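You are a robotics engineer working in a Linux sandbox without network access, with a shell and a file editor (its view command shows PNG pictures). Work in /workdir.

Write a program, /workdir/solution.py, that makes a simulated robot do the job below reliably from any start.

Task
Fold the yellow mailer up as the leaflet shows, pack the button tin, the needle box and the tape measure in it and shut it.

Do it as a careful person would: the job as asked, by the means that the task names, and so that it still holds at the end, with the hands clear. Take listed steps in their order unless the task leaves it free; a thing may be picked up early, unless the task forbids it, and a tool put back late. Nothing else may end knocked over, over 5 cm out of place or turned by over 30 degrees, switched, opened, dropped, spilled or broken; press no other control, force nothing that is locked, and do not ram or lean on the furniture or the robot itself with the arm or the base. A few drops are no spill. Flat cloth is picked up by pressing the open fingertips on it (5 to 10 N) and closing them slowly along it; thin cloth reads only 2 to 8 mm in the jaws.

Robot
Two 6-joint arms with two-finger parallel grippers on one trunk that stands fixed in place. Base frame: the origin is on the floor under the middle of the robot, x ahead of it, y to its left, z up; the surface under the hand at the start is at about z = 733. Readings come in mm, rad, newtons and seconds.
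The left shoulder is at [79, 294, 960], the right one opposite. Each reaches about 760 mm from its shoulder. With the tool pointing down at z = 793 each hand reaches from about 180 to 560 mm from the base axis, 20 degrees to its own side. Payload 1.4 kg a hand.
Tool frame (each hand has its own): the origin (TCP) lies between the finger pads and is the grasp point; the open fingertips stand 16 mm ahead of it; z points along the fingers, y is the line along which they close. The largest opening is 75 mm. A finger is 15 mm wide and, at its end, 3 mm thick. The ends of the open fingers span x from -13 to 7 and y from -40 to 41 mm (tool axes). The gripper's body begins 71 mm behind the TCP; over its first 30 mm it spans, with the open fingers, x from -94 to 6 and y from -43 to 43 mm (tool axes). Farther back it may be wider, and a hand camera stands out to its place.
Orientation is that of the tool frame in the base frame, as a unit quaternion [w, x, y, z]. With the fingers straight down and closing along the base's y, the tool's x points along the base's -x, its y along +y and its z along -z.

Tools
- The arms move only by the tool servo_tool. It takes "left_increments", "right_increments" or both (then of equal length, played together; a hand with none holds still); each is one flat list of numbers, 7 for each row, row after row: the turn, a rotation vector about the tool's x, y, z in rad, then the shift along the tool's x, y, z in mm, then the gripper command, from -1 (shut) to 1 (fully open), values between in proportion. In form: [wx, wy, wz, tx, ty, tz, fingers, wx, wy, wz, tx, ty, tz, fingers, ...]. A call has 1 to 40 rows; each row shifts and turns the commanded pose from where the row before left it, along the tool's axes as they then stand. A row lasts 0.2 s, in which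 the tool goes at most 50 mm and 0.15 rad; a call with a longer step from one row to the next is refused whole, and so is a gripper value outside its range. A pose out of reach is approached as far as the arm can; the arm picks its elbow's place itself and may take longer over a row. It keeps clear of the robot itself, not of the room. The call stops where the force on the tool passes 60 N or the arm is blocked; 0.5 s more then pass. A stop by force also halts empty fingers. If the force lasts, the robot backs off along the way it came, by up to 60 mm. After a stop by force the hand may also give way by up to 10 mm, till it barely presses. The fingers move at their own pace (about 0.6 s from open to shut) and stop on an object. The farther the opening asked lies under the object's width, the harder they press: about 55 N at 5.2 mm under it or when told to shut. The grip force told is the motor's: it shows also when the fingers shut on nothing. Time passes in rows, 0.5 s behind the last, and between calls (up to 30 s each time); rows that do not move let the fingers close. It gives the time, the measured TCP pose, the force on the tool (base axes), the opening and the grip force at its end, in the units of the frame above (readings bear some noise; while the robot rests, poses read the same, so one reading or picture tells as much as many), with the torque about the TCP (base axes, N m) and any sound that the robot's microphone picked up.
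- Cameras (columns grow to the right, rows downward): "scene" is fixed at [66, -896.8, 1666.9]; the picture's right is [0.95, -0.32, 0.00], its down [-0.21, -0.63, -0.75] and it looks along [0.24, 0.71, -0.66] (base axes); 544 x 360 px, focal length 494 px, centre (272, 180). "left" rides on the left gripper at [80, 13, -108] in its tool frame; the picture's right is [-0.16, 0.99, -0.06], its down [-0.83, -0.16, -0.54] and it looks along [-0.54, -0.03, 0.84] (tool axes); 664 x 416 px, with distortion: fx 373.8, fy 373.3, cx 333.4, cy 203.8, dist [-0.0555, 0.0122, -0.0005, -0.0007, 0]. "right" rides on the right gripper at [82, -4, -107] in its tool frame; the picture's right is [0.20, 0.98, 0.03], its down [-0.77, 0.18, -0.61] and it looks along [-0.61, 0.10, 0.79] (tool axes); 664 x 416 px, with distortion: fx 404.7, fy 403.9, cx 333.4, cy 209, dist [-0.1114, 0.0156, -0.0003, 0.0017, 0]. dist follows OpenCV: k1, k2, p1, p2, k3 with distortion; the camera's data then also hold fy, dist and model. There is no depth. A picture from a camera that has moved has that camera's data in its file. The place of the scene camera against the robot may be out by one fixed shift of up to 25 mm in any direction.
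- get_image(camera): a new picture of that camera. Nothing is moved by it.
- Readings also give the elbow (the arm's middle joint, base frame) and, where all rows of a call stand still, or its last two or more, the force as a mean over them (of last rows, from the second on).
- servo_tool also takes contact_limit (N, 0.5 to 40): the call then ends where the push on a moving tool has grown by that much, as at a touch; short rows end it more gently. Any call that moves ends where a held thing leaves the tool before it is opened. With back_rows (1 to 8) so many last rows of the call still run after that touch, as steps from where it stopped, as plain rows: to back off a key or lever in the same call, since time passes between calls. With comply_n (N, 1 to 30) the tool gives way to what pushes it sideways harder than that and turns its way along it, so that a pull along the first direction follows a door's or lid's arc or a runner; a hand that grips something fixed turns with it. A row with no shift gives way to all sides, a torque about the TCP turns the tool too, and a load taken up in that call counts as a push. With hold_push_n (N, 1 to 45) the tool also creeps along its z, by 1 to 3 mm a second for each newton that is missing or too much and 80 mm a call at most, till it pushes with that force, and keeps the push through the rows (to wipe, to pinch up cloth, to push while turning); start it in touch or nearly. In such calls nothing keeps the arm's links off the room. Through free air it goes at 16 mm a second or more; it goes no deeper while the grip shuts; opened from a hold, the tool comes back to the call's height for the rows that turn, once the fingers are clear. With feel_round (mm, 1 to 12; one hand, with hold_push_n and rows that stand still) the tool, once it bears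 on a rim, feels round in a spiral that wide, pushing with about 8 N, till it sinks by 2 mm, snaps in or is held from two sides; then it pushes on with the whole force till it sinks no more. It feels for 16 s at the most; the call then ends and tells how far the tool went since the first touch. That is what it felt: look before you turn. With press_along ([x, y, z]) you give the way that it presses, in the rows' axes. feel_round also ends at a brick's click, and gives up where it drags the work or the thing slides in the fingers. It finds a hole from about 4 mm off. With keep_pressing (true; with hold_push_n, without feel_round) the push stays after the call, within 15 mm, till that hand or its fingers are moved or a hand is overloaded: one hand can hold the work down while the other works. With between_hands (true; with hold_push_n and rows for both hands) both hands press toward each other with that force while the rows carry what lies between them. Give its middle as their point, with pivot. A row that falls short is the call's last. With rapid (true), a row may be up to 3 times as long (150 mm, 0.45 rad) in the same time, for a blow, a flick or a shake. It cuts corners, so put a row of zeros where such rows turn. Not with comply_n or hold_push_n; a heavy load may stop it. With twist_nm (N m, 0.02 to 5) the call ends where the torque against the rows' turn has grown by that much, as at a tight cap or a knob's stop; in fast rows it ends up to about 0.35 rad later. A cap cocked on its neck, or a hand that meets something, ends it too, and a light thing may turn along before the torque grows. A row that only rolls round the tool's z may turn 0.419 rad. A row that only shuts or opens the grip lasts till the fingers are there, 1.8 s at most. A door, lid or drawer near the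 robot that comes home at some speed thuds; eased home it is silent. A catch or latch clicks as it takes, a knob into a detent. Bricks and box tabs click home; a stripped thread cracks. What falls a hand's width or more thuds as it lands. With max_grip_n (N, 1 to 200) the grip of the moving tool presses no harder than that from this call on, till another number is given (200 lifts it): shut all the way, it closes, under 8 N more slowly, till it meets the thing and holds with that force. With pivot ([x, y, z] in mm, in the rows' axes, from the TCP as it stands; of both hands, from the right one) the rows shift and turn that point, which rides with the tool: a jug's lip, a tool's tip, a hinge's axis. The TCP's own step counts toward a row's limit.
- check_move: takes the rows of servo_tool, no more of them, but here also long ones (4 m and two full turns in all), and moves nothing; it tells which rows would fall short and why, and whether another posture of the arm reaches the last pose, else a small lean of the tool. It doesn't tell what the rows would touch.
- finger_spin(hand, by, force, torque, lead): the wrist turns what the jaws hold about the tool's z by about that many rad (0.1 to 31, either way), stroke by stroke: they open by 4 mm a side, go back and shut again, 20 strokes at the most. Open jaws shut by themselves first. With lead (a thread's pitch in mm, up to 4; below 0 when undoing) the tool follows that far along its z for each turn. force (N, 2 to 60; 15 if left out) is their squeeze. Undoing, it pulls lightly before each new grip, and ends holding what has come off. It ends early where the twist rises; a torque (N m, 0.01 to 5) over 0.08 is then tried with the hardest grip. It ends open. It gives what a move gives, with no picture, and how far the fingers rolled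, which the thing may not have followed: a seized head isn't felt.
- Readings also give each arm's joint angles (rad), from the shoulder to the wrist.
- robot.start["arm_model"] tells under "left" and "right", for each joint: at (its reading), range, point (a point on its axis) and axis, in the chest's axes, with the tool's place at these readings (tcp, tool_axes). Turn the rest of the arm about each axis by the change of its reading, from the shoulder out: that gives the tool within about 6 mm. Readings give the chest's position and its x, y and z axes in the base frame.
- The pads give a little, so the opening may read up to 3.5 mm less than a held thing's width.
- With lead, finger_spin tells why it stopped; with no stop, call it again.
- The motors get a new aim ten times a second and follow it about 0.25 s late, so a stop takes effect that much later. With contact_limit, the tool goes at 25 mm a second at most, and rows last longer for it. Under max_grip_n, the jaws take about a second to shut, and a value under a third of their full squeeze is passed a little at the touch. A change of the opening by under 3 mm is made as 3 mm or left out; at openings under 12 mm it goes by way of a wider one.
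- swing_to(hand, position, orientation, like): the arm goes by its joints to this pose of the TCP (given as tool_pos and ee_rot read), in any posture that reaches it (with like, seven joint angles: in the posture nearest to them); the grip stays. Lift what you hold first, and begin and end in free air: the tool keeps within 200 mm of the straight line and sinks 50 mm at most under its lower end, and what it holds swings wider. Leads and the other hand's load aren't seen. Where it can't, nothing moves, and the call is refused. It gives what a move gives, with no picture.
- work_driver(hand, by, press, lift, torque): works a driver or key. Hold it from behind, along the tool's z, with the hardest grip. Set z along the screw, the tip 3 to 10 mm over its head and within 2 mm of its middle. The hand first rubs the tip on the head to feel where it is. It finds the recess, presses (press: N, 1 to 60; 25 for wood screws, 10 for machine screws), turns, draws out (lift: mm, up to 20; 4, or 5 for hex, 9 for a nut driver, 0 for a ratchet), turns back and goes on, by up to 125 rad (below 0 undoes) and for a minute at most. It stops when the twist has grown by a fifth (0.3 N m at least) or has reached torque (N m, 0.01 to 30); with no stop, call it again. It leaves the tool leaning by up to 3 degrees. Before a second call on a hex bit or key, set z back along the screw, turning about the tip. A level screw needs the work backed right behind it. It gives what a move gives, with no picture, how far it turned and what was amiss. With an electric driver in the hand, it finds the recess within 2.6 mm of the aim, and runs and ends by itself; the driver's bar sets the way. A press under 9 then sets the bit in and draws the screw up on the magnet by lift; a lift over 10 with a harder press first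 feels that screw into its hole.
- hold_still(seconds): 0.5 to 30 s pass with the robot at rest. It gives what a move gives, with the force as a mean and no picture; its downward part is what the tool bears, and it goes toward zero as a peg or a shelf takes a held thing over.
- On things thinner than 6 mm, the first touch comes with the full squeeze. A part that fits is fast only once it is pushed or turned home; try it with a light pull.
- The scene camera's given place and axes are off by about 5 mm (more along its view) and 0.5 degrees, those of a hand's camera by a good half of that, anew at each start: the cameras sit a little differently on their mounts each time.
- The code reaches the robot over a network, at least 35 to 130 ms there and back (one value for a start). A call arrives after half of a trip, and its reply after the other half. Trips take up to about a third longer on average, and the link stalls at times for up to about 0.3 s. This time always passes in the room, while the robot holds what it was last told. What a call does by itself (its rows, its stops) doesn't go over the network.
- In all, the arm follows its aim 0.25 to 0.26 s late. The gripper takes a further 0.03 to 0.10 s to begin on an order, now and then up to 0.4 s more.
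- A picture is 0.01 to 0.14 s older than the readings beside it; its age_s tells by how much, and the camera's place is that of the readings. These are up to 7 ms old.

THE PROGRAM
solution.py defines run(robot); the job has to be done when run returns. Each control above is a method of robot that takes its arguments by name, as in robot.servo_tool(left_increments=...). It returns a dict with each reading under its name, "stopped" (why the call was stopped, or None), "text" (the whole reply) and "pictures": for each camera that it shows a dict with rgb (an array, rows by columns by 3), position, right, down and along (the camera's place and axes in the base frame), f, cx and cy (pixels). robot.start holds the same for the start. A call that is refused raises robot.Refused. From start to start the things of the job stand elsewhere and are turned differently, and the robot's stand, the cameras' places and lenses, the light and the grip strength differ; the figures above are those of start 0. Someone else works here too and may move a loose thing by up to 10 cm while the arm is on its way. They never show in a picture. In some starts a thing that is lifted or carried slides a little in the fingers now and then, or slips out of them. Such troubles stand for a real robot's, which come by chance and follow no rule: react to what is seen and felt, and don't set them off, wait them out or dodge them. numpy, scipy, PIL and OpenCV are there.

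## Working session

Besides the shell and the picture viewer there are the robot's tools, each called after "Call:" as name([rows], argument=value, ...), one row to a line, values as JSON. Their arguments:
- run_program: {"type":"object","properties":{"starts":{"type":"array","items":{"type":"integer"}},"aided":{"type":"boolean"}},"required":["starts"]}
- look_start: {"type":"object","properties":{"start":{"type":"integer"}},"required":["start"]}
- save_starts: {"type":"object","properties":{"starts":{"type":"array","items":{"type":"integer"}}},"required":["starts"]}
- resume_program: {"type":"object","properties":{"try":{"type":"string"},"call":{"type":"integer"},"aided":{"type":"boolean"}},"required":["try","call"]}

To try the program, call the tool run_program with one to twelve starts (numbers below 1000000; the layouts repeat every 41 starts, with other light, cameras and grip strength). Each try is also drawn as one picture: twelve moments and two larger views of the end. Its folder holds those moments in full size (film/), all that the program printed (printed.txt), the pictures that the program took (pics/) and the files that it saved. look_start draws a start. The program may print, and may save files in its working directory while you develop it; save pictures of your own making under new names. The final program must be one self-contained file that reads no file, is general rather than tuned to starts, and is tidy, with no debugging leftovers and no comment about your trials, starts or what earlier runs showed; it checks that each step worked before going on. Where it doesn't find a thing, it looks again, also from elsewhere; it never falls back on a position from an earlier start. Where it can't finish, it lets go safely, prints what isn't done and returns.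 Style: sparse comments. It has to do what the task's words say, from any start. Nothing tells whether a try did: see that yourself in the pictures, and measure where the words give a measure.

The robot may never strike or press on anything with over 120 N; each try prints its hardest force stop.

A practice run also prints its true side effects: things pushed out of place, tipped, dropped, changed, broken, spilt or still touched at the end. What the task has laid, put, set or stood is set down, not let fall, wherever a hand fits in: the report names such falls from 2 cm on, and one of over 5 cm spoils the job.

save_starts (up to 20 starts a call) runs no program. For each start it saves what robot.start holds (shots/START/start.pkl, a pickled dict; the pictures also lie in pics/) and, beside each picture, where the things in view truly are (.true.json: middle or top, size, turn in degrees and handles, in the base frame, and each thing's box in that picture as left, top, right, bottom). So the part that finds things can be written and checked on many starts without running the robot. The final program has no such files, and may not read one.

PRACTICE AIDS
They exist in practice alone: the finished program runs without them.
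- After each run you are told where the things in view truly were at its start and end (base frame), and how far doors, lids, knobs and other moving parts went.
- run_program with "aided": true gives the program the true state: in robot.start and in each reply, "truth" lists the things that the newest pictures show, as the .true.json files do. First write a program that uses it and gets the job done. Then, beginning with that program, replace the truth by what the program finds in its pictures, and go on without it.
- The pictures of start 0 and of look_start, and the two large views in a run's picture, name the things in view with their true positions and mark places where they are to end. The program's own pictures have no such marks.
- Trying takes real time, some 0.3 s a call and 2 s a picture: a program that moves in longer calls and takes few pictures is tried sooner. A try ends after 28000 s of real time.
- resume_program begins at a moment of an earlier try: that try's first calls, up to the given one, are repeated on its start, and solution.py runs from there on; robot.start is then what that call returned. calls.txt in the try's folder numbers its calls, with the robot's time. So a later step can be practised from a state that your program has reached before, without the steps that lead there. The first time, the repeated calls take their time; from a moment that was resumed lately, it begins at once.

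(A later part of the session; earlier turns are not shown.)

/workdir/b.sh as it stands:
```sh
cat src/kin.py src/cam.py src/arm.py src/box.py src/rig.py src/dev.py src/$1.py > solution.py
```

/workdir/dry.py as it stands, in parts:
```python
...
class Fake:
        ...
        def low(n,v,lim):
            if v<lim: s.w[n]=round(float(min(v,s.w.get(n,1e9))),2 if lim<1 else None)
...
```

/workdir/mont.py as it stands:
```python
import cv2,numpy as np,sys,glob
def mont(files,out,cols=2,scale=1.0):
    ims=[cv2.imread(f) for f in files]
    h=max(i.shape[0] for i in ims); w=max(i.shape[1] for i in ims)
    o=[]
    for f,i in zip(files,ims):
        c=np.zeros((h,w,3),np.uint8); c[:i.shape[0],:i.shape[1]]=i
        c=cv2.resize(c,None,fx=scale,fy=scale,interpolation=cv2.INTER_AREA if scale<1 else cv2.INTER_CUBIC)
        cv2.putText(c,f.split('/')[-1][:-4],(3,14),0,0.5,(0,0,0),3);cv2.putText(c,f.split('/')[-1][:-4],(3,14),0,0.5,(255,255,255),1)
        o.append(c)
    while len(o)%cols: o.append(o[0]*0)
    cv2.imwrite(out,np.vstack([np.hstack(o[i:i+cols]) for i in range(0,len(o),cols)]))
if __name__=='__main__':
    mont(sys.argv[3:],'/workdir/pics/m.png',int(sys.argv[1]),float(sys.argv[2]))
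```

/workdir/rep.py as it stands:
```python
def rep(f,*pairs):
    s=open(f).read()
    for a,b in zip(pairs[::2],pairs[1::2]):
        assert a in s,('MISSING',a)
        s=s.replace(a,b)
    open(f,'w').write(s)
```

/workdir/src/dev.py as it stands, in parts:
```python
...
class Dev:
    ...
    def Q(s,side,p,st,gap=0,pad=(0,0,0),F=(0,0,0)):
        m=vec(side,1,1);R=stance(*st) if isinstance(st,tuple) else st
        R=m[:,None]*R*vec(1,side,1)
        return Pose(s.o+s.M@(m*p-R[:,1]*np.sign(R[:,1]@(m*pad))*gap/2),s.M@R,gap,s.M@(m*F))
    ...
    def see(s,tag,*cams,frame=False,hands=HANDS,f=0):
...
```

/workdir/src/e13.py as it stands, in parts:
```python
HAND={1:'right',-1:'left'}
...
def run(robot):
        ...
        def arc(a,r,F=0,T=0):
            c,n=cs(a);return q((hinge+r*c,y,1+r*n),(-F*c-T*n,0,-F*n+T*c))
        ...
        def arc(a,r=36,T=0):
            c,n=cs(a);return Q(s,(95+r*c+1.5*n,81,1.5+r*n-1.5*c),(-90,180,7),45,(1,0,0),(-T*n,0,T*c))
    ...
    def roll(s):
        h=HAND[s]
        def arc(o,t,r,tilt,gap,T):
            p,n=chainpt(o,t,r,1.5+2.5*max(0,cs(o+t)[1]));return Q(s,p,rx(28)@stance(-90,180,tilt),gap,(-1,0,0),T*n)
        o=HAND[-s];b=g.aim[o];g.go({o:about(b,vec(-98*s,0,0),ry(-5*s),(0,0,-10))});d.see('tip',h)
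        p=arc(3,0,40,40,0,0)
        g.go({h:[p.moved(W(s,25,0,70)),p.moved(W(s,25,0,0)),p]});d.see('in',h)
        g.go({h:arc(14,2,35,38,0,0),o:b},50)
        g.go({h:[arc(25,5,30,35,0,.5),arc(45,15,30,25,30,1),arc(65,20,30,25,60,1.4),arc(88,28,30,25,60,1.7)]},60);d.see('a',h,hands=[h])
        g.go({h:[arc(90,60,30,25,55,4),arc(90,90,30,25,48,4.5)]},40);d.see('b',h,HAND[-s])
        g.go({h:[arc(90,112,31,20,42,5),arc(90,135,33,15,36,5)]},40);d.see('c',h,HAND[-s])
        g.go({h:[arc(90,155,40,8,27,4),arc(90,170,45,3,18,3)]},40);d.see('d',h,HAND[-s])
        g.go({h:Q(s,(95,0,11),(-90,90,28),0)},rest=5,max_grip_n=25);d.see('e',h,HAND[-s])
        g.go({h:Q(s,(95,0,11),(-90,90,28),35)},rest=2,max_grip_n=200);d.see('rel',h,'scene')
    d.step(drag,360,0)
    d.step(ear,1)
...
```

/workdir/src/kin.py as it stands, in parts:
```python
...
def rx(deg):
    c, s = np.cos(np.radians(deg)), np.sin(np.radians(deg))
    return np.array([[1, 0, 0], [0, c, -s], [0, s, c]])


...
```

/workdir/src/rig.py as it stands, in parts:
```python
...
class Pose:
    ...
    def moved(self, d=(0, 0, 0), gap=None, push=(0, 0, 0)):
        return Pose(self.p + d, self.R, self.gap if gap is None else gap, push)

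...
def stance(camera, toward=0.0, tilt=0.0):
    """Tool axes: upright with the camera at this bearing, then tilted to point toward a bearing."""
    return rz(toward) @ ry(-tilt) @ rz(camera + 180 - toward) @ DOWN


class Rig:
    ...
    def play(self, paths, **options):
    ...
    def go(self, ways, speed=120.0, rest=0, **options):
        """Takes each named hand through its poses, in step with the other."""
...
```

```bash
cd /workdir && cat src/rig.py src/dev.py dry.py clear.py rep.py v.sh
```

```text
TIP = vec(0, 0, 16)


class Trouble(Exception):
    pass


class Pose:
    """Where a hand's fingertips (midway between them) are, its axes, its opening and the force it exerts."""

    def __init__(self, p, R, gap=0.0, push=(0, 0, 0)):
        self.p, self.R, self.gap, self.push = np.array(p, float), R, float(gap), np.array(push, float)

    def moved(self, d=(0, 0, 0), gap=None, push=(0, 0, 0)):
        return Pose(self.p + d, self.R, self.gap if gap is None else gap, push)

    def toward(self, other, t):
        return Pose(self.p + t * (other.p - self.p), self.R @ turn(t * turn_of(self.R.T @ other.R)),
                    self.gap + t * (other.gap - self.gap), self.push + t * (other.push - self.push))


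def stance(camera, toward=0.0, tilt=0.0):
    """Tool axes: upright with the camera at this bearing, then tilted to point toward a bearing."""
    return rz(toward) @ ry(-tilt) @ rz(camera + 180 - toward) @ DOWN


class Rig:
    """Moves both hands through true poses."""

    def __init__(self, robot):
        self.robot, self.last = robot, robot.start
        self.arm = {h: Arm(h) for h in HANDS}
        self.sent, self.aim, self.q, self.lead = {}, {}, {}, {}
        for h in HANDS:
            self.adopt(h)

    def read(self, h):
        return np.array(self.last[h + '_tool_pos']), from_quat(self.last[h + '_ee_rot'])

    def angles(self, h):
        """The joint angles, with the flex under load that the motors don't see."""
        q = solve_arm(h, *self.read(h))[0]
        return q - FLEX * (solve_arm(h, *self.sent[h])[0] - self.lead[h] - q)

    def at(self, h):
        p, R = self.arm[h].true(self.angles(h))
        return Pose(p + R @ TIP, R, self.last[h + '_opening'])

    def force(self, h):
        return np.array(self.last[h + '_force'])

    def adopt(self, h):
        gap = self.aim[h].gap if h in self.aim else None
        self.sent[h], self.lead[h] = self.read(h), np.zeros(6)
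        self.q[h], self.aim[h] = self.angles(h), self.at(h).moved(gap=gap)

    def joints(self, h, pose):
        return self.arm[h].joints(pose.p - pose.R @ TIP, pose.R)

    def row(self, h, pose):
        q, room = self.joints(h, pose)
        if room < 0.005:
            raise Trouble('the %s hand cannot reach %s' % (h, pose.p.round()))
        # The command leads each joint by its friction.
        lead = self.lead[h]
        self.lead[h] = np.clip(lead + 3 * (q - self.q[h]), np.minimum(lead, -DRAG), np.maximum(lead, DRAG))
        self.lead[h] += (np.clip(self.lead[h], -DRAG, DRAG) - self.lead[h]) * np.minimum(1, 10 * abs(q - self.q[h]))
        P, A, p, R = chain(h, q)
        wind = np.cross(A, p + R @ TIP - P) @ pose.push / STIFFNESS
        p, R = chain(h, q + self.lead[h] + wind)[2:]
        p0, R0 = self.sent[h]
        self.sent[h], self.aim[h], self.q[h] = (p, R), pose, q
        return [*turn_of(R0.T @ R), *(R0.T @ (p - p0)), np.clip(pose.gap / 37.5 - 1, -1, 1)]

    def play(self, paths, **options):
        for k in range(0, len(next(iter(paths.values()))), 40):
            rows = {h + '_increments': [float(x) for pose in path[k:k + 40] for x in self.row(h, pose)]
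                    for h, path in paths.items()}
            self.last = self.robot.servo_tool(**rows, **options)
            notes = [l for l in self.last['text'].split('\n')
                     if not l.startswith(('left_', 'right_', 'left joints', 'right joints', 'chest', 't:', 'truth'))]
            if notes:
                print(notes)
            if self.last['stopped'] or 'short' in self.last['text']:
                for h in paths:
                    self.adopt(h)
                raise Trouble(str(notes))

    def go(self, ways, speed=120.0, rest=0, **options):
        """Takes each named hand through its poses, in step with the other."""
        ways = {h: [w] if isinstance(w, Pose) else list(w) for h, w in ways.items()}
        paths = {h: [self.aim[h]] for h in ways}
        for i in range(max(map(len, ways.values()))):
            legs = {h: (paths[h][-1], w[min(i, len(w) - 1)]) for h, w in ways.items()}
            n = max(max(np.linalg.norm(b.p - a.p) / (0.2 * speed), np.linalg.norm(turn_of(a.R.T @ b.R)) / 0.125,
                        abs(b.gap - a.gap) / 25, np.linalg.norm(b.push - a.push) / 4, 1) for a, b in legs.values())
            n = int(np.ceil(n - 1e-6))
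            for h, (a, b) in legs.items():
                paths[h] += [a.toward(b, (k + 1) / n) for k in range(n)]
        self.play({h: p[1:] + p[-1:] * rest for h, p in paths.items()}, **options)

    def settle(self, *hands, within=0.8):
        """Trims the commands of hands in free air till they stand where they should."""
        for _ in range(4):
            off = [h for h in hands if np.linalg.norm(self.at(h).p - self.aim[h].p) > within]
            if not off:
                return
            for h in off:
                self.lead[h] = np.clip(self.lead[h] + self.q[h] - self.angles(h), -3 * DRAG, 3 * DRAG)
            self.play({h: [self.aim[h]] for h in off})

    def give(self, h, way):
        """How far (mm) the fingertips yield to a newton along this way."""
        P, A, p, R = chain(h, self.q[h])
        return np.sum((np.cross(A, p + R @ TIP - P) @ way) ** 2 / STIFFNESS)

    def bear(self, h, steps, force=0.0, most=12.0, speed=70.0, see=None):
        """Follows (pose, way) steps against a resistance, pushing along each way as hard as it takes."""
        for i, (pose, way) in enumerate(steps + steps[-1:] * 4):
            self.go({h: pose.moved(push=pose.push + force * way)}, speed)
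            lag = (pose.p - self.at(h).p) @ way
            if see:
                see('%.1f' % force)
            if i >= len(steps) - 1 and (abs(lag) < 1.2 or force >= most):
                break
            force = np.clip(force + lag / self.give(h, way), 0, most)
        return round(float(force), 1), round(float(lag), 1)
np.set_printoptions(precision=1,suppress=True,linewidth=200)
import pickle,os
SHORT={'left':'L','right':'R','front':'f','back':'b','ear':'E','wall':'','outer':'out','inner':'in','top':'top','lid':'lid','wing':'W','tuck':'tuck','flap':''}
I=lambda v:'('+','.join('%d'%round(x) for x in v)+')'
class Count:
    def __init__(s,robot,n=0): s.r=robot;s.n=n;s.start=robot.start;s.Refused=robot.Refused
    def __getattr__(s,k):
        def f(**kw):
            s.n+=1
            return getattr(s.r,k)(**kw)
        return f
class Dev:
    def __init__(s,robot,start=None):
        if start is None and robot.start['t']>0: start=int(os.getcwd().split('start')[-1])
        if start is None: start=min((13,37,38),key=lambda n:np.abs(np.subtract(pickle.load(open(f'/workdir/shots/{n}/start.pkl','rb'))['left_tool_pos'],robot.start['left_tool_pos'])).sum())
        s.dry=type(robot).__name__=='Fake';s.robot=Count(robot);s.rig=g=Rig(s.robot);s.T={};s.done=[];s.log=[]
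        cal=pickle.load(open('/workdir/devcal.pkl','rb'))
        for h in HANDS: g.arm[h].errors=cal[str(start),h];g.adopt(h)
        if robot.start['t']>0:
            num=lambda k:np.array(k.split('.')[0].split('_'),float)
            f=max(['/workdir/ck/'+k for k in os.listdir('/workdir/ck') if abs(num(k)-num(s.key())).max()<3],key=os.path.getmtime)
            d=pickle.load(open(f,'rb'));s.robot.n=d.pop('n');s.done=d.pop('done',[]);s.o,s.M=d.pop('frame');s.T=d.pop('T')
            d['aim']={h:Pose(*v) for h,v in d['aim'].items()};g.__dict__.update(d)
        else:
            s.o,y={37:(vec(350,-85,739),-92),38:(vec(373,-48,728),-87.5),13:(vec(421,-17,737),-88.6)}[start];s.M=rz(y)
    def key(s): return '_'.join('%d'%round(x) for x in s.rig.last['left_tool_pos']+s.rig.last['right_tool_pos'])
    def ck(s,name):
        if s.dry: return s.robot.r.tell('<'+name+'>')
        g=s.rig;g.last=s.robot.hold_still(seconds=.5);os.makedirs('/workdir/ck',exist_ok=True)
        pickle.dump(dict(done=s.done,n=s.robot.n,frame=(s.o,s.M),T=s.T,sent=g.sent,q=g.q,lead=g.lead,aim={h:(a.p,a.R,a.gap,a.push) for h,a in g.aim.items()}),open('/workdir/ck/%s.pkl'%s.key(),'wb'))
        print('CK',name,s.robot.n)
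    def P(s,p,R,gap=0,finger=0,F=(0,0,0)): return Pose(s.o+s.M@(vec(*p)-R[:,1]*finger*(gap/2+1.5)),s.M@R,gap,s.M@vec(*F))
    def Q(s,side,p,st,gap=0,pad=(0,0,0),F=(0,0,0)):
        m=vec(side,1,1);R=stance(*st) if isinstance(st,tuple) else st
        R=m[:,None]*R*vec(1,side,1)
        return Pose(s.o+s.M@(m*p-R[:,1]*np.sign(R[:,1]@(m*pad))*gap/2),s.M@R,gap,s.M@(m*F))
    def loc(s,h,finger=0):
        a=s.rig.at(h);return s.M.T@(a.p+a.R[:,1]*finger*(a.gap/2)-s.o)
    def see(s,tag,*cams,frame=False,hands=HANDS,f=0):
        new={}
        if s.dry: return s.robot.r.w and s.robot.r.tell(tag)
        for c in cams or ('scene',):
            r=s.robot.get_image(camera=c)
            new.update({t['name']:t for t in r['truth']})
            s.log.append(dict(tag=tag,cam=c,pic=r['pictures'][c],truth=r['truth'],sent=dict(s.rig.sent),read={k:v for k,v in s.rig.last.items() if k not in('pictures','truth')}))
        old=dict(s.T);s.T.update(new)
        m=s.T['yellow mailer']
        o=' '.join('%s=%.0f'%(''.join(SHORT[w] for w in k.split()[2:]),t['now']) for k,t in sorted(new.items()) if abs(t.get('now',0)-old.get(k,{}).get('now',0))>.9)
        print(tag,'|',o,'| box',I(s.M.T@(m['centre']-s.o)),int(m['yaw']),m['tilt'],'|',*[f"{h[0]} e{I(s.M.T@(s.rig.at(h).p-s.rig.aim[h].p))} F{I(s.M.T@s.rig.force(h))} g{s.rig.last[h+'_opening']:.0f}" for h in hands])
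        if frame: s.o[:2]=m['centre'][:2];s.M=rz(m['yaw'])
        return {k[14:]:t.get('now') for k,t in s.T.items()}
    def save(s): pickle.dump(s.log,open('log.pkl','wb'))
    def step(s,f,*a):
        name=f.__name__+str(a)
        if name not in s.done:
            f(*a);s.done.append(name);s.ck(name)
# dry.py [start]: runs solution.py on an ideal robot, reports reach and clearances
import sys,pickle,numpy as np,runpy
from scipy.spatial import cKDTree
from scipy.spatial.transform import Rotation as Rot
S=runpy.run_path('solution.py');chain,solve=S['chain'],S['solve_arm']
def cloud(h,p,R,gap):
    L=[]
    for z in np.arange(16,-60,-5.):
        t=np.interp(-z,[-16,5,50],[2.5,7,25]);xb=np.interp(-z,[-16,32,48],[-6,-50,-92])
        for x in np.linspace(xb,6,6):
            for s in(1,-1): L+=[(x,s*gap/2,z),(x,s*(gap/2+t),z)]
    L+=[(x,y,z) for x in np.linspace(-94,6,8) for y in np.linspace(-43,43,7) for z in(-71,-86)]
    L+=[(-44+32*np.cos(a),32*np.sin(a),z) for a in np.arange(0,6.28,.4) for z in range(-100,-200,-12)]
    L+=[(88+x,y,-120+z) for x in(-13,13) for y in(-13,13) for z in(-13,13)]+[(x,0,-130) for x in range(0,80,10)]
    P=chain(h,solve(h,p,R)[0])[0];u=np.random.RandomState(0).randn(60,3);u*=38/np.linalg.norm(u,axis=1)[:,None]
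    return np.r_[np.array(L)@R.T+p,P[3]+u,(P[3]+P[4])/2+u]
class Fake:
    class Refused(Exception): pass
    def __init__(s,n):
        s.start=pickle.load(open(f'shots/{n}/start.pkl','rb'));s.r=dict(s.start,text='t:',stopped=None);s.w={};s.C={};s.todo={'left':[],'right':[]}
        for h in s.todo: s.C[h]=[cloud(h,np.array(s.r[h+'_tool_pos']),S['from_quat'](s.r[h+'_ee_rot']),75)]*2
    def servo_tool(s,**k):
        def low(n,v,lim):
            if v<lim: s.w[n]=round(float(min(v,s.w.get(n,1e9))),2 if lim<1 else None)
        rows={h:np.reshape(k[h+'_increments'],(-1,7)) for h in('left','right') if h+'_increments' in k}
        for i in range(len(next(iter(rows.values())))):
            for h in rows:
                r=rows[h][i];low('step',50-np.linalg.norm(r[3:6]),0);low('turn',.15-np.linalg.norm(r[:3]),0);gap=(r[6]+1)*37.5
                (p,R),qa=s.todo[h].pop(0);a,A=chain(h,qa)[2:]
                b,B=chain(h,qa+(solve(h,p,R)[0]-qa)*S['FLEX']/(1+S['FLEX']))[2:];q=Rot.from_matrix(B).as_quat()
                s.r.update({h+'_tool_pos':list(b),h+'_ee_rot':[q[3],*q[:3]],h+'_opening':gap})
                low(h[0]+'room',solve(h,p,R)[1],.08);s.C[h]=c,_=cloud(h,p,R,gap),cloud(h,a,A,gap)
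                low(h[0]+'body',np.hypot(np.maximum(c[:,0]-135,0),np.maximum(abs(c[:,2]-835)-50,0)).min(),18)
            D=lambda a,b:cKDTree(a).query(b)[0].min()
            low('cc',D(s.C['left'][0],s.C['right'][0]),35)
            for h in rows: low('ca',D(s.C[h][0],s.C['left' if h=='right' else 'right'][1]),15)
        return dict(s.r)
    def tell(s,tag):
        print(tag,s.w or '',end='; ');s.w={}
    def hold_still(s,**k): return dict(s.r)
    def get_image(s,camera): return dict(s.r,truth=[])
F=Fake(int(sys.argv[1]));row=S['Rig'].row
def row2(g,h,pose):
    r=row(g,h,pose);F.todo[h].append((g.sent[h],g.q[h]));return r
S['Rig'].row=row2
S['run'](F);F.tell('end');print()
exec(open('reach.py').read()+open('src/box.py').read())
from scipy.spatial import cKDTree
np.set_printoptions(precision=1,suppress=True,linewidth=200)
PTS={}
for k,(_,_,_,o) in PANELS.items():
    c=o[:,:2].astype('f4');g=[(x,y,0) for x in np.arange(c[:,0].min(),c[:,0].max(),4) for y in np.arange(c[:,1].min(),c[:,1].max(),4) if cv2.pointPolygonTest(c,(float(x),float(y)),False)>0]
    g+=[a+(b-a)*t for a,b in zip(o,np.roll(o,1,0)) for t in np.linspace(0,1,int(np.linalg.norm(a-b)/2)+2)]
    PTS[k]=np.array(g)
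def bx(X,lo,hi):
    d=np.maximum(vec(*lo)-X,X-vec(*hi));return np.linalg.norm(np.maximum(d,0),axis=1)+np.minimum(d.max(1),0)
def sdf(X,gap):
    x,y,z=X.T;y=abs(y)-gap/2
    t=np.interp(-z,[-16,5,50,71],[2.5,7,25,25]);xb=np.interp(-z,[-16,32,48],[-6,-50,-92])
    d=np.stack([z-16,-71-z,x-6,(xb-x)*.72,-y,(y-t)*.95],1)
    f=np.linalg.norm(np.maximum(d,0),axis=1)+np.minimum(d.max(1),0)
    return dict(fin=f,body=bx(X,(-94,-43,-101),(6,43,-71)),wrist=bx(X,(-76,-32,-200),(-12,32,-100)),cam=bx(X,(0,-15,-135),(101,15,-107)))
def clear(p,st,ang,gap=0,skip=(),lim=8,pad=(0,0,0)):
    R=stance(*st) if isinstance(st,tuple) else st;t=vec(*p)-R[:,1]*np.sign(R[:,1]@vec(*pad))*gap/2-R@TIP;o={}
    for k,(A,b) in fold(ang).items():
        X=(PTS[k]@A.T+b-t)@R
        if k in skip: X=X[X[:,2]<0]
        if len(X):
          for n,d in sdf(X,gap).items():
            if d.min()-1.5<lim:o[k+'/'+n]=round(d.min()-1.5)
    M=rz(-90);c=cloud('right',vec(400,0,735)+M@t,M@R,gap);c=c[((c-vec(400,0,735)-M@t)@M@R)[:,2]<-10]
    if c[:,2].min()-735<lim:o['table']=round(c[:,2].min()-735)
    return o
def cs(a): return np.cos(np.radians(a)),np.sin(np.radians(a))
def chk(p,st,ang,gap=0,skip=(),X=(335,370,400,440),cy=0,pad=(0,0,0)):
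    R=stance(*st) if isinstance(st,tuple) else st
    print(np.round(p).astype(int),st if isinstance(st,tuple) else '',*[room(vec(*p)-R[:,1]*np.sign(R[:,1]@vec(*pad))*gap/2,st,cx,cy,gap) for cx in X],clear(p,st,ang,gap,skip,pad=pad))
def body(p,st,F,cx,cy=0):
    M=rz(-90);R=M@stance(*st);t=vec(cx,cy,735)+M@vec(*p)-R@TIP
    q,r=solve_arm('right',t,R);P,A,p_,R_=chain('right',q);w=np.cross(A,p_+R_@TIP-P)@(M@vec(*F))/STIFFNESS
    t,R=chain('right',q+w)[2:];c=cloud('right',t,R,0)
    return '%4d/%-3d'%(np.hypot(np.maximum(c[:,0]-135,0),np.maximum(abs(c[:,2]-835)-50,0)).min(),np.degrees(min(r,solve_arm('right',t,R)[1])))
def cmd(s,p,st,F,gap=0,cx=437,cy=0):
    h='right' if s>0 else 'left';m=vec(s,1,1);M=rz(-90);R=M@(m[:,None]*(stance(*st) if isinstance(st,tuple) else st)*vec(1,s,1));t=vec(cx,cy,735)+M@(m*p)-R@TIP
    q,r=solve_arm(h,t,R);P,A,p_,R_=chain(h,q);w=np.cross(A,p_+R_@TIP-P)@(M@(m*F))/STIFFNESS
    t2,R2=chain(h,q+w)[2:];c=cloud(h,t2,R2,gap)
    return c,cloud(h,t,R,gap),(c-t2)@R2,min(r,solve_arm(h,t2,R2)[1]),np.hypot(np.maximum(c[:,0]-135,0),np.maximum(abs(c[:,2]-835)-50,0)).min()
def pair(a,b,**k):
    A,B=cmd(-1,*a,**k),cmd(1,*b,**k);d,i=cKDTree(A[0]).query(B[0]);j=d.argmin()
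    print(a,b[1],'cc %d'%d[j],A[2][i[j]].round(),B[2][j].round(),'aa %d'%cKDTree(A[1]).query(B[1])[0].min(),'room %d %d body %d %d'%(np.degrees(A[3]),np.degrees(B[3]),A[4],B[4]))
def rep(f,*pairs):
    s=open(f).read()
    for a,b in zip(pairs[::2],pairs[1::2]):
        assert a in s,('MISSING',a)
        s=s.replace(a,b)
    open(f,'w').write(s)
# v.sh cols scale n [pattern]: last n pictures of the newest run
d=$(ls -dt runs/* | head -1); echo $d; python3 mont.py $1 $2 $(ls $d/pics/*$4.png | tail -$3)
```

```bash
cd /workdir && sh b.sh e13 && python3 dry.py 37 | tail -c 900
```

```text
<drag(360, 0)> ; <ear(1,)> ; <ear(-1,)> ; <back(-1,)> ; drag {'cc': 20}; <drag(430, 0)> ; <start(-1,)> ; (1.6, -0.2)
<front(1,)> ; <sweep(1,)> ; <drop(-1,)> ; <sweep(-1,)> ; <drop(1,)> ; <prop(-1,)> ; <roll(1,)> ; end ; 
```

Call:
resume_program(try="040_start37", call=147, aided=true)

```text
start 37: the program crashed; ended at 317 s after 53 calls; force stops 0; side effects: mk box left back ear is still touched; mk box right side is still touched; mk box right inner is still touched; picture: runs/043_start37/film.png
truly, at the start (base frame, mm): yellow mailer middle [350.0, -85.0, 741.0], turned -92.0 degrees; button tin middle [355.0, 258.0, 751.0], turned 73.0 degrees; yellow mailer inside top [354.0, -86.0, 742.0], turned -92.0 degrees; needle box middle [380.0, -393.0, 750.0], turned -5.0 degrees; tape measure middle [513.0, 229.0, 748.0], turned -30.0 degrees; yellow mailer left front ear middle [268.0, 38.0, 741.0], turned to -0.0 degrees (shut 90.0, open 0.0); yellow mailer left wall top middle [355.0, 71.0, 741.0], turned to 0.0 degrees (shut 90.0, open 0.0); yellow mailer left outer wall middle [354.0, 41.0, 741.0], turned to -0.0 degrees (shut 90.0, open 0.0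); yellow mailer left inner wall middle [356.0, 102.0, 741.0], turned to 0.0 degrees (shut 90.0, open 0.0); yellow mailer right front ear middle [261.0, -203.0, 741.0], turned to -0.0 degrees (shut 90.0, open 0.0); yellow mailer right outer wall middle [346.0, -211.0, 741.0], turned to -0.0 degrees (shut 90.0, open 0.0); yellow mailer front wall middle [264.0, -83.0, 741.0], turned to 0.0 degrees (shut 90.0, open 0.0); yellow mailer right wall top middle [345.0, -242.0, 741.0], turned to 0.0 degrees (shut 90.0, open 0.0); yellow mailer right inner wall middle [344.0, -272.0, 741.0], turned to 0.0 degrees (shut 90.0, open 0.0); yellow mailer left back ear middle [439.0, 33.0, 741.0], turned to 0.0 degrees (shut 90.0, open 0.0); yellow mailer right back ear middle [431.0, -209.0, 741.0], turned to 0.0 degrees (shut 90.0, open 0.0)
truly, at the end (base frame, mm): yellow mailer middle [434.0, 4.0, 741.0], turned -86.0 degrees; button tin middle [355.0, 258.0, 751.0], turned 73.0 degrees; needle box middle [380.0, -393.0, 750.0], turned -5.0 degrees; tape measure middle [513.0, 229.0, 748.0], turned -30.0 degrees; yellow mailer right inner wall middle [440.0, -79.0, 770.0], turned to 69.1 degrees (shut 90.0, open 0.0); yellow mailer right outer wall middle [441.0, -94.0, 769.0], turned to 88.9 degrees (shut 90.0, open 0.0); yellow mailer left back ear middle [460.0, 102.0, 766.0], turned to 88.2 degrees (shut 90.0, open 0.0); yellow mailer right wall top middle [441.0, -91.0, 796.0], turned to 92.8 degrees (shut 90.0, open 0.0); yellow mailer right front ear middle [405.0, -93.0, 769.0], turned to 89.6 degrees (shut 90.0, open 0.0); yellow mailer left outer wall middle [425.0, 130.0, 741.0], turned to 0.9 degrees (shut 90.0, open 0.0); yellow mailer left front ear middle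 [392.0, 96.0, 769.0], turned to 91.6 degrees (shut 90.0, open 0.0); yellow mailer left wall top middle [423.0, 161.0, 742.0], turned to 0.3 degrees (shut 90.0, open 0.0); yellow mailer left lid wing middle [484.0, 115.0, 855.0], turned to 0.0 degrees (shut 90.0, open 0.0); yellow mailer left inner wall middle [421.0, 191.0, 742.0], turned to -0.0 degrees (shut 90.0, open 0.0); yellow mailer right lid wing middle [498.0, -99.0, 855.0], turned to 0.0 degrees (shut 90.0, open 0.0); yellow mailer back wall middle [492.0, 8.0, 768.0], turned to 91.3 degrees (shut 90.0, open 0.0)
truly, parts that move: yellow mailer left front ear turns from 90 (shut) to 0 (open) degrees: -0 at the start, -0.7 to 155.7 on the way, 91.6 at the end; yellow mailer left wall top turns from 90 (shut) to 0 (open) degrees: 0 at the start, 0 to 0.3 on the way, 0.3 at the end; yellow mailer left outer wall turns from 90 (shut) to 0 (open) degrees: -0 at the start, -0 to 4.7 on the way, 0.9 at the end; yellow mailer left inner wall turns from 90 (shut) to 0 (open) degrees: 0 at the start, 0 to 0 on the way, -0 at the end; yellow mailer right front ear turns from 90 (shut) to 0 (open) degrees: -0 at the start, -0 to 97.4 on the way, 89.6 at the end; yellow mailer right outer wall turns from 90 (shut) to 0 (open) degrees: -0 at the start, -0 to 90.5 on the way, 88.9 at the end; yellow mailer front wall turns from 90 (shut) to 0 (open) degrees: 0 at the start, 0 to 90.2 on the way, 82.5 at the end; yellow mailer right wall top turns from 90 (shut) to 0 (open) degrees: 0 at the start, 0 to 98.2 on the way, 92.8 at the end
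f |  | box (0,-3,2) -88 0 | l e(-1,-1,-1) F(1,-1,19) g2 r e(1,2,1) F(0,0,-1) g0
CK drop(-1,) 151
clamp |  | box (0,-3,2) -88 0 | r e(3,-1,-3) F(0,2,19) g2
over | LfE=156 | box (0,-3,2) -88 0 | l e(-5,-8,1) F(-2,-1,1) g0
rel | LfE=92 | box (0,-3,2) -88 0 |
CK sweep(-1,) 165
CK drop(1,) 168
prop | b=91 f=82 | box (0,-1,2) -87 0 | l e(3,-2,-2) F(0,1,12) g2 r e(0,0,0) F(0,-1,0) g74
CK prop(-1,) 180
tip | Lout=5 | box (-1,0,10) -87 5 | l e(1,-2,-2) F(1,0,8) g2 r e(0,0,0) F(-1,-2,1) g74
in |  | box (-1,0,10) -87 5 | l e(1,-2,-2) F(2,1,7) g2 r e(1,-1,1) F(0,1,0) g0
a | Lout=1 RbE=90 Rin=6 Rout=90 Rtop=11 | box (-2,0,2) -86 0 | r e(-2,1,1) F(1,0,1) g60
b | Rin=11 Rtop=81 | box (-2,0,2) -86 0 | l e(2,-2,-2) F(0,-1,15) g2 r e(1,1,-2) F(0,0,4) g48
c | RfE=91 Rin=51 Rout=89 Rtop=98 | box (-2,0,2) -86 0 | l e(2,-2,-2) F(0,-1,15) g2 r e(7,2,0) F(0,-2,4) g36
d | RfE=90 Rin=63 | box (-1,1,2) -86 0 | l e(2,-2,-2) F(0,0,13) g2 r e(-4,4,12) F(-1,1,5) g21
e | Rin=64 Rtop=96 | box (-1,1,2) -86 0 | l e(2,-2,-2) F(1,0,14) g2 r e(-9,3,13) F(3,-4,6) g21
["right hand out of reach, approached as far as the arm can: row 1 (row 1: the arm can't take that pose from this posture; short by 0.0 mm and 0.052 rad)"]
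Traceback (most recent call last):
  File "solution.py", line 498, in run
    d.step(roll,1)
    ~~~~~~^^^^^^^^
  File "solution.py", line 384, in step
    f(*a);s.done.append(name);s.ck(name)
    ~^^^^
  File "solution.py", line 483, in roll
    g.go({h:Q(s,(95,0,11),(-90,90,28),35)},rest=2,max_grip_n=200);d.see('rel',h,'scene')
    ~~~~^^^^^^^^^^^^^^^^^^^^^^^^^^^^^^^^^^^^^^^^^^^^^^^^^^^^^^^^^
  File "solution.py", line 301, in go
    self.play({h: p[1:] + p[-1:] * rest for h, p in paths.items()}, **options)
    ~~~~~~~~~^^^^^^^^^^^^^^^^^^^^^^^^^^^^^^^^^^^^^^^^^^^^^^^^^^^^^^^^^^^^^^^^^
  File "solution.py", line 288, in play
    raise Trouble(str(notes))
<run_path>.Trouble: ["right hand out of reach, approached as far as the arm can: row 1 (row 1: the arm can't take that pose from this posture; short by 0.0 mm and 0.052 rad)"]
```

```bash
cd /workdir && sh v.sh 3 0.8 9
```

```text
runs/043_start37
```

View /workdir/pics/m.png

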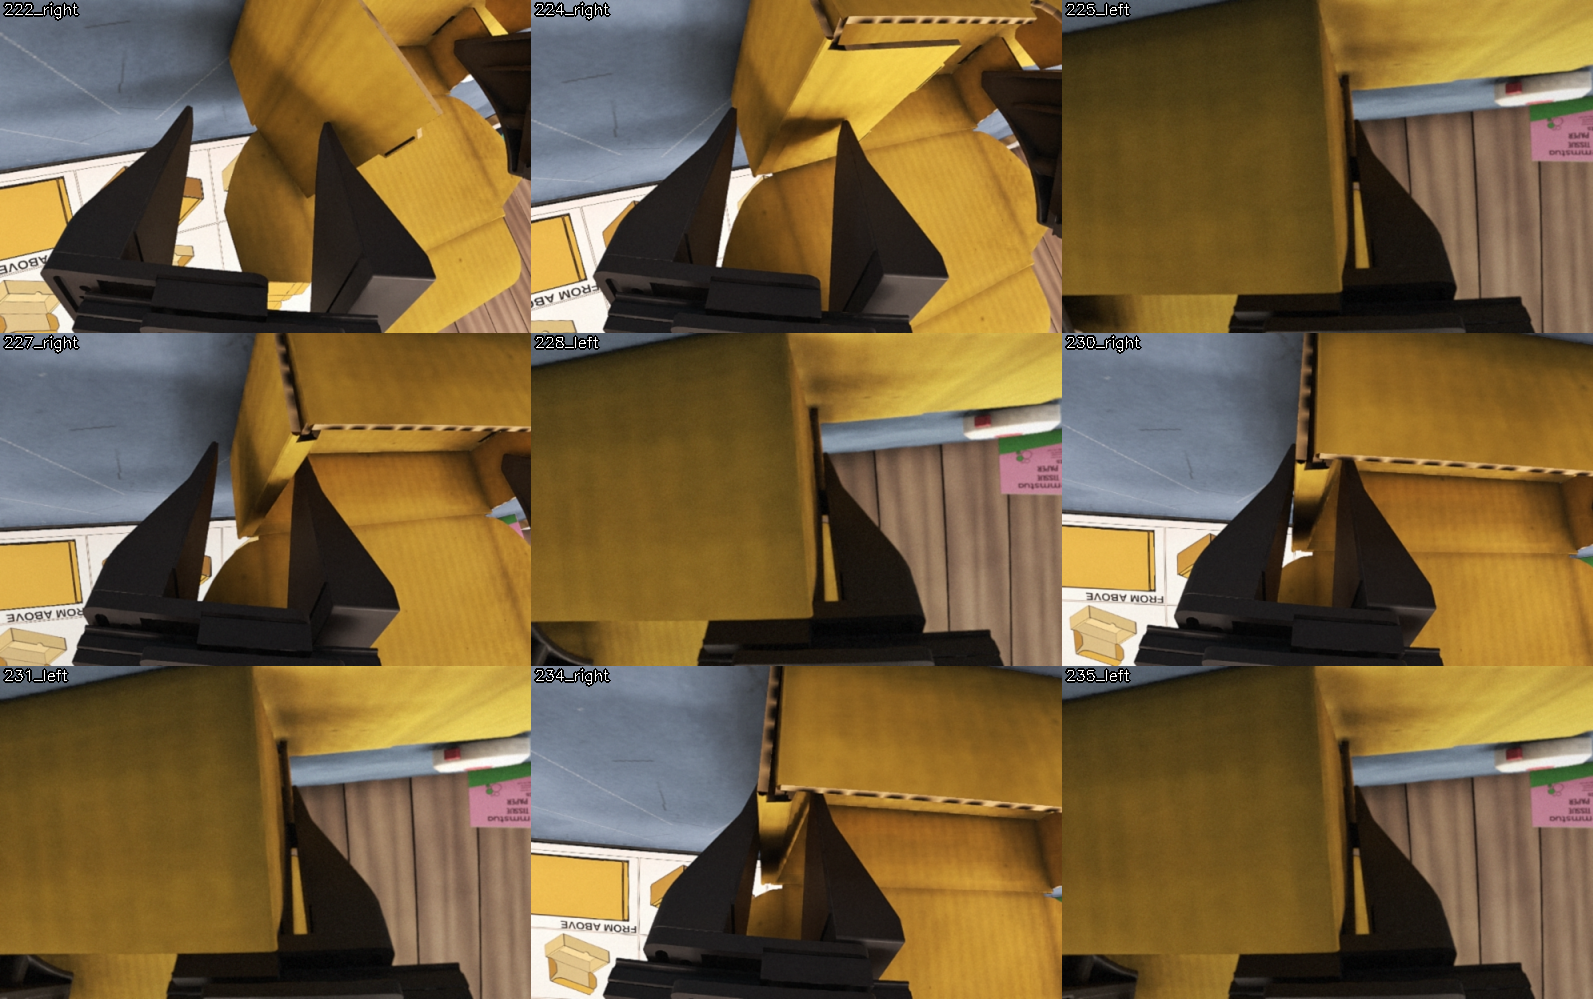

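```bash
cd /workdir && python3 - <<'E'
from rep import rep
rep('src/e13.py',"""        g.go({h:[arc(90,155,40,8,27,4),arc(90,170,45,3,18,3)]},40);d.see('d',h,HAND[-s])
        g.go({h:Q(s,(95,0,11),(-90,90,28),0)},rest=5,max_grip_n=25);d.see('e',h,HAND[-s])
        g.go({h:Q(s,(95,0,11),(-90,90,28),35)},rest=2,max_grip_n=200);d.see('rel',h,'scene')
""","""        low=lambda z,gap,tilt=0,F=(0,0,0):Q(s,(101,0,z),rx(24)@stance(-90,180,tilt),gap,(1,0,0),F)
        g.go({h:[low(20,34,6,(2,0,-4)),low(9,33,0,(2,0,-3))]},40,rest=2);d.see('d',h,HAND[-s])
        for gap in (27,22,17,12,6):
            g.go({h:low(9,gap,0)},rest=3);d.see(gap,h,hands=[h]);print(g.last[h+'_grasp_force'])
        g.go({h:g.aim[h].moved(gap=35)},rest=2);d.see('rel',h,'scene')
""")
E
sh b.sh e13 && python3 dry.py 37 | tail -c 200
```

```text
 <back(-1,)> ; drag {'cc': 20}; <drag(430, 0)> ; <start(-1,)> ; (1.6, -0.2)
<front(1,)> ; <sweep(1,)> ; <drop(-1,)> ; <sweep(-1,)> ; <drop(1,)> ; <prop(-1,)> ; 0.0
0.0
0.0
0.0
0.0
<roll(1,)> ; end ; 
```

Call:
resume_program(try="043_start37", call=180, aided=true)

```text
start 37: the program crashed; ended at 317 s after 20 calls; force stops 0; side effects: mk box is still touched; mk box left back ear is still touched; mk box right side is still touched; mk box right inner is still touched; picture: runs/044_start37/film.png
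truly, at the start (base frame, mm): yellow mailer middle [350.0, -85.0, 741.0], turned -92.0 degrees; button tin middle [355.0, 258.0, 751.0], turned 73.0 degrees; yellow mailer inside top [354.0, -86.0, 742.0], turned -92.0 degrees; needle box middle [380.0, -393.0, 750.0], turned -5.0 degrees; tape measure middle [513.0, 229.0, 748.0], turned -30.0 degrees; yellow mailer left front ear middle [268.0, 38.0, 741.0], turned to -0.0 degrees (shut 90.0, open 0.0); yellow mailer left wall top middle [355.0, 71.0, 741.0], turned to 0.0 degrees (shut 90.0, open 0.0); yellow mailer left outer wall middle [354.0, 41.0, 741.0], turned to -0.0 degrees (shut 90.0, open 0.0); yellow mailer left inner wall middle [356.0, 102.0, 741.0], turned to 0.0 degrees (shut 90.0, open 0.0); yellow mailer right front ear middle [261.0, -203.0, 741.0], turned to -0.0 degrees (shut 90.0, open 0.0); yellow mailer right outer wall middle [346.0, -211.0, 741.0], turned to -0.0 degrees (shut 90.0, open 0.0); yellow mailer front wall middle [264.0, -83.0, 741.0], turned to 0.0 degrees (shut 90.0, open 0.0); yellow mailer right wall top middle [345.0, -242.0, 741.0], turned to 0.0 degrees (shut 90.0, open 0.0); yellow mailer right inner wall middle [344.0, -272.0, 741.0], turned to 0.0 degrees (shut 90.0, open 0.0); yellow mailer left back ear middle [439.0, 33.0, 741.0], turned to 0.0 degrees (shut 90.0, open 0.0); yellow mailer right back ear middle [431.0, -209.0, 741.0], turned to 0.0 degrees (shut 90.0, open 0.0)
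truly, at the end (base frame, mm): yellow mailer middle [438.0, 5.0, 744.0], turned -87.0 degrees; button tin middle [355.0, 258.0, 751.0], turned 73.0 degrees; needle box middle [380.0, -393.0, 750.0], turned -5.0 degrees; tape measure middle [513.0, 229.0, 748.0], turned -30.0 degrees; yellow mailer left back ear middle [464.0, 102.0, 772.0], turned to 89.7 degrees (shut 90.0, open 0.0); yellow mailer right inner wall middle [442.0, -80.0, 774.0], turned to 84.0 degrees (shut 90.0, open 0.0); yellow mailer right outer wall middle [443.0, -94.0, 772.0], turned to 88.7 degrees (shut 90.0, open 0.0); yellow mailer right front ear middle [407.0, -92.0, 771.0], turned to 89.3 degrees (shut 90.0, open 0.0); yellow mailer right wall top middle [441.0, -91.0, 800.0], turned to 81.4 degrees (shut 90.0, open 0.0); yellow mailer left outer wall middle [431.0, 131.0, 744.0], turned to 0.8 degrees (shut 90.0, open 0.0); yellow mailer left front ear middle [395.0, 97.0, 771.0], turned to 91.6 degrees (shut 90.0, open 0.0); yellow mailer left wall top middle [429.0, 162.0, 744.0], turned to 0.3 degrees (shut 90.0, open 0.0); yellow mailer left lid wing middle [487.0, 116.0, 861.0], turned to 0.0 degrees (shut 90.0, open 0.0); yellow mailer left inner wall middle [427.0, 192.0, 745.0], turned to -0.0 degrees (shut 90.0, open 0.0); yellow mailer front wall middle [375.0, 1.0, 768.0], turned to 83.4 degrees (shut 90.0, open 0.0); yellow mailer back wall middle [496.0, 9.0, 775.0], turned to 90.0 degrees (shut 90.0, open 0.0)
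truly, parts that move: yellow mailer left front ear turns from 90 (shut) to 0 (open) degrees: -0 at the start, -0.7 to 155.7 on the way, 91.6 at the end; yellow mailer left wall top turns from 90 (shut) to 0 (open) degrees: 0 at the start, 0 to 0.3 on the way, 0.3 at the end; yellow mailer left outer wall turns from 90 (shut) to 0 (open) degrees: -0 at the start, -0 to 4.6 on the way, 0.8 at the end; yellow mailer left inner wall turns from 90 (shut) to 0 (open) degrees: 0 at the start, 0 to 0 on the way, -0 at the end; yellow mailer right front ear turns from 90 (shut) to 0 (open) degrees: -0 at the start, -0 to 97.4 on the way, 89.3 at the end; yellow mailer right outer wall turns from 90 (shut) to 0 (open) degrees: -0 at the start, -0 to 90.5 on the way, 88.7 at the end; yellow mailer front wall turns from 90 (shut) to 0 (open) degrees: 0 at the start, 0 to 90.2 on the way, 83.4 at the end; yellow mailer right wall top turns from 90 (shut) to 0 (open) degrees: 0 at the start, 0 to 98 on the way, 81.4 at the end
f |  | box (0,0,2) -87 0 | l e(3,-3,-3) F(1,-1,14) g2 r e(0,0,0) F(0,-1,0) g74
tip | Lout=5 | box (-1,0,10) -87 5 | l e(2,-2,-1) F(1,2,8) g2 r e(0,0,0) F(0,-2,0) g74
in |  | box (-1,0,10) -87 5 | l e(1,-2,-2) F(0,1,8) g2 r e(2,-2,0) F(-1,-2,2) g0
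a | Lout=1 RbE=90 Rin=6 Rout=90 Rtop=10 | box (-2,1,2) -86 0 | r e(-1,0,0) F(1,-1,1) g60
b | Rin=11 Rtop=81 | box (-2,1,2) -86 0 | l e(2,-2,-2) F(0,-1,15) g2 r e(4,2,-1) F(-1,2,4) g48
c | RfE=90 Rin=53 Rout=89 Rtop=98 | box (-2,1,2) -86 0 | l e(2,-2,-2) F(0,-1,14) g2 r e(8,2,0) F(-2,2,4) g36
d | f=86 Rin=62 | box (-2,1,2) -86 0 | l e(2,-2,-2) F(0,-2,15) g2 r e(2,-2,-3) F(0,0,2) g34
27 | f=85 Rin=70 Rtop=92 | box (-1,1,2) -86 0 | r e(-2,-2,-3) F(-2,1,0) g26
5.0
['stopped in row 2 (right hand): the held thing left the tool; the commanded pose is now the measured one']
Traceback (most recent call last):
  File "solution.py", line 500, in run
    d.step(roll,1)
    ~~~~~~^^^^^^^^
  File "solution.py", line 384, in step
    f(*a);s.done.append(name);s.ck(name)
    ~^^^^
  File "solution.py", line 484, in roll
    g.go({h:low(9,gap,0)},rest=3);d.see(gap,h,hands=[h]);print(g.last[h+'_grasp_force'])
    ~~~~^^^^^^^^^^^^^^^^^^^^^^^^^
  File "solution.py", line 301, in go
    self.play({h: p[1:] + p[-1:] * rest for h, p in paths.items()}, **options)
    ~~~~~~~~~^^^^^^^^^^^^^^^^^^^^^^^^^^^^^^^^^^^^^^^^^^^^^^^^^^^^^^^^^^^^^^^^^
  File "solution.py", line 288, in play
    raise Trouble(str(notes))
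<run_path>.Trouble: ['stopped in row 2 (right hand): the held thing left the tool; the commanded pose is now the measured one']
```

```bash
cd /workdir && python3 - <<'E'
from rep import rep
rep('src/e13.py',"""        for gap in (27,22,17,12,6):
            g.go({h:low(9,gap,0)},rest=3);d.see(gap,h,hands=[h]);print(g.last[h+'_grasp_force'])
""","""        g.go({h:low(9,16,0).moved(gap=33)})
        for F in (15,30,200):
            g.play({h:[g.aim[h].moved(gap=0)]*3},max_grip_n=F);d.see(F,h);print(g.last[h+'_grasp_force'])
""")
E
sh b.sh e13
```

```text
(no output)
```

Call:
resume_program(try="043_start37", call=180, aided=true)

```text
start 37: the program ran to its end; ended at 322 s after 28 calls; force stops 0; side effects: mk box left back ear is still touched; picture: runs/045_start37/film.png
truly, at the start (base frame, mm): yellow mailer middle [350.0, -85.0, 741.0], turned -92.0 degrees; button tin middle [355.0, 258.0, 751.0], turned 73.0 degrees; yellow mailer inside top [354.0, -86.0, 742.0], turned -92.0 degrees; needle box middle [380.0, -393.0, 750.0], turned -5.0 degrees; tape measure middle [513.0, 229.0, 748.0], turned -30.0 degrees; yellow mailer left front ear middle [268.0, 38.0, 741.0], turned to -0.0 degrees (shut 90.0, open 0.0); yellow mailer left wall top middle [355.0, 71.0, 741.0], turned to 0.0 degrees (shut 90.0, open 0.0); yellow mailer left outer wall middle [354.0, 41.0, 741.0], turned to -0.0 degrees (shut 90.0, open 0.0); yellow mailer left inner wall middle [356.0, 102.0, 741.0], turned to 0.0 degrees (shut 90.0, open 0.0); yellow mailer right front ear middle [261.0, -203.0, 741.0], turned to -0.0 degrees (shut 90.0, open 0.0); yellow mailer right outer wall middle [346.0, -211.0, 741.0], turned to -0.0 degrees (shut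 90.0, open 0.0); yellow mailer front wall middle [264.0, -83.0, 741.0], turned to 0.0 degrees (shut 90.0, open 0.0); yellow mailer right wall top middle [345.0, -242.0, 741.0], turned to 0.0 degrees (shut 90.0, open 0.0); yellow mailer right inner wall middle [344.0, -272.0, 741.0], turned to 0.0 degrees (shut 90.0, open 0.0); yellow mailer left back ear middle [439.0, 33.0, 741.0], turned to 0.0 degrees (shut 90.0, open 0.0); yellow mailer right back ear middle [431.0, -209.0, 741.0], turned to 0.0 degrees (shut 90.0, open 0.0)
truly, at the end (base frame, mm): yellow mailer middle [434.0, 5.0, 741.0], turned -86.0 degrees; button tin middle [355.0, 258.0, 751.0], turned 73.0 degrees; needle box middle [380.0, -393.0, 750.0], turned -5.0 degrees; tape measure middle [513.0, 229.0, 748.0], turned -30.0 degrees; yellow mailer right outer wall middle [441.0, -93.0, 769.0], turned to 89.8 degrees (shut 90.0, open 0.0); yellow mailer left back ear middle [460.0, 103.0, 766.0], turned to 88.2 degrees (shut 90.0, open 0.0); yellow mailer right inner wall middle [440.0, -86.0, 771.0], turned to 109.0 degrees (shut 90.0, open 0.0); yellow mailer right front ear middle [404.0, -92.0, 770.0], turned to 89.5 degrees (shut 90.0, open 0.0); yellow mailer right wall top middle [441.0, -90.0, 797.0], turned to 69.5 degrees (shut 90.0, open 0.0); yellow mailer left outer wall middle [425.0, 131.0, 741.0], turned to 0.9 degrees (shut 90.0, open 0.0); yellow mailer left front ear middle [391.0, 96.0, 770.0], turned to 91.6 degrees (shut 90.0, open 0.0); yellow mailer left wall top middle [423.0, 162.0, 742.0], turned to 0.3 degrees (shut 90.0, open 0.0); yellow mailer left lid wing middle [484.0, 116.0, 855.0], turned to 0.0 degrees (shut 90.0, open 0.0); yellow mailer left inner wall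 middle [421.0, 192.0, 742.0], turned to -0.0 degrees (shut 90.0, open 0.0); yellow mailer back wall middle [492.0, 9.0, 768.0], turned to 91.4 degrees (shut 90.0, open 0.0); yellow mailer front wall middle [372.0, 1.0, 768.0], turned to 83.0 degrees (shut 90.0, open 0.0)
truly, parts that move: yellow mailer left front ear turns from 90 (shut) to 0 (open) degrees: -0 at the start, -0 to 91.7 on the way, 91.6 at the end; yellow mailer left wall top turns from 90 (shut) to 0 (open) degrees: 0 at the start, 0 to 0.3 on the way, 0.3 at the end; yellow mailer left outer wall turns from 90 (shut) to 0 (open) degrees: -0 at the start, -0 to 4.8 on the way, 0.9 at the end; yellow mailer left inner wall turns from 90 (shut) to 0 (open) degrees: 0 at the start, 0 to 0 on the way, -0 at the end; yellow mailer right front ear turns from 90 (shut) to 0 (open) degrees: -0 at the start, -0 to 97.3 on the way, 89.5 at the end; yellow mailer right outer wall turns from 90 (shut) to 0 (open) degrees: -0 at the start, -0 to 90.4 on the way, 89.8 at the end; yellow mailer front wall turns from 90 (shut) to 0 (open) degrees: 0 at the start, 0 to 86.1 on the way, 83 at the end; yellow mailer right wall top turns from 90 (shut) to 0 (open) degrees: 0 at the start, 0 to 98.2 on the way, 69.5 at the end
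f |  | box (0,0,2) -87 0 | l e(3,-3,-3) F(1,-1,14) g2 r e(0,0,0) F(0,-1,0) g74
tip | Lout=5 | box (-1,0,10) -87 5 | l e(1,-1,-1) F(2,2,6) g2 r e(0,0,0) F(0,-2,0) g74
in |  | box (-1,0,10) -87 5 | l e(1,-2,-2) F(1,0,6) g2 r e(1,-1,1) F(3,3,-2) g0
a | Lout=1 RbE=90 Rin=6 Rout=90 Rtop=10 | box (-2,0,2) -86 0 | r e(-1,0,0) F(1,0,0) g60
b | Rin=12 Rtop=82 | box (-2,0,2) -86 0 | l e(2,-2,-2) F(-1,0,14) g2 r e(2,1,-2) F(0,0,4) g48
c | RfE=91 Rin=51 Rtop=98 | box (-2,0,2) -86 0 | l e(2,-2,-2) F(1,0,15) g2 r e(7,2,1) F(-1,-1,4) g36
d | f=86 RfE=90 Rin=62 | box (-2,0,2) -86 0 | l e(2,-2,-2) F(1,-1,15) g2 r e(1,-2,-3) F(-1,0,1) g34
15 | f=84 Rin=75 Rtop=89 | box (-1,1,2) -86 0 | l e(1,-2,-2) F(-1,-2,14) g2 r e(-7,0,0) F(-1,1,0) g24
10.3
30 | Rin=110 Rout=90 Rtop=70 | box (-2,1,2) -86 0 | l e(1,-2,-2) F(-1,-1,16) g2 r e(-2,-2,0) F(-1,1,1) g9
13.8
200 |  | box (-2,1,2) -86 0 | l e(1,-2,-2) F(0,-2,15) g2 r e(0,-1,0) F(-1,1,0) g9
35.3
rel | f=83 Rin=109 | box (-2,1,2) -86 0 | l e(1,-2,-2) F(0,-1,14) g2 r e(0,-2,0) F(-1,0,0) g35
CK roll(1,) 208
```

```bash
cd /workdir && tail -14 runs/045_start37/calls.txt | cut -c1-200; grep -i -c -E "click|sound" runs/045_start37/printed.txt; sh v.sh 2 1.2 2
```

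```text
195 313.6 s servo_tool
196 313.7 s get_image
197 313.9 s get_image
198 314.7 s servo_tool
199 316.3 s servo_tool
200 316.4 s get_image
201 317.7 s servo_tool
202 317.8 s get_image
203 319.1 s servo_tool
204 319.2 s get_image
205 321.0 s servo_tool
206 321.1 s get_image
207 321.2 s get_image
208 322.4 s hold_still
0
runs/045_start37
```

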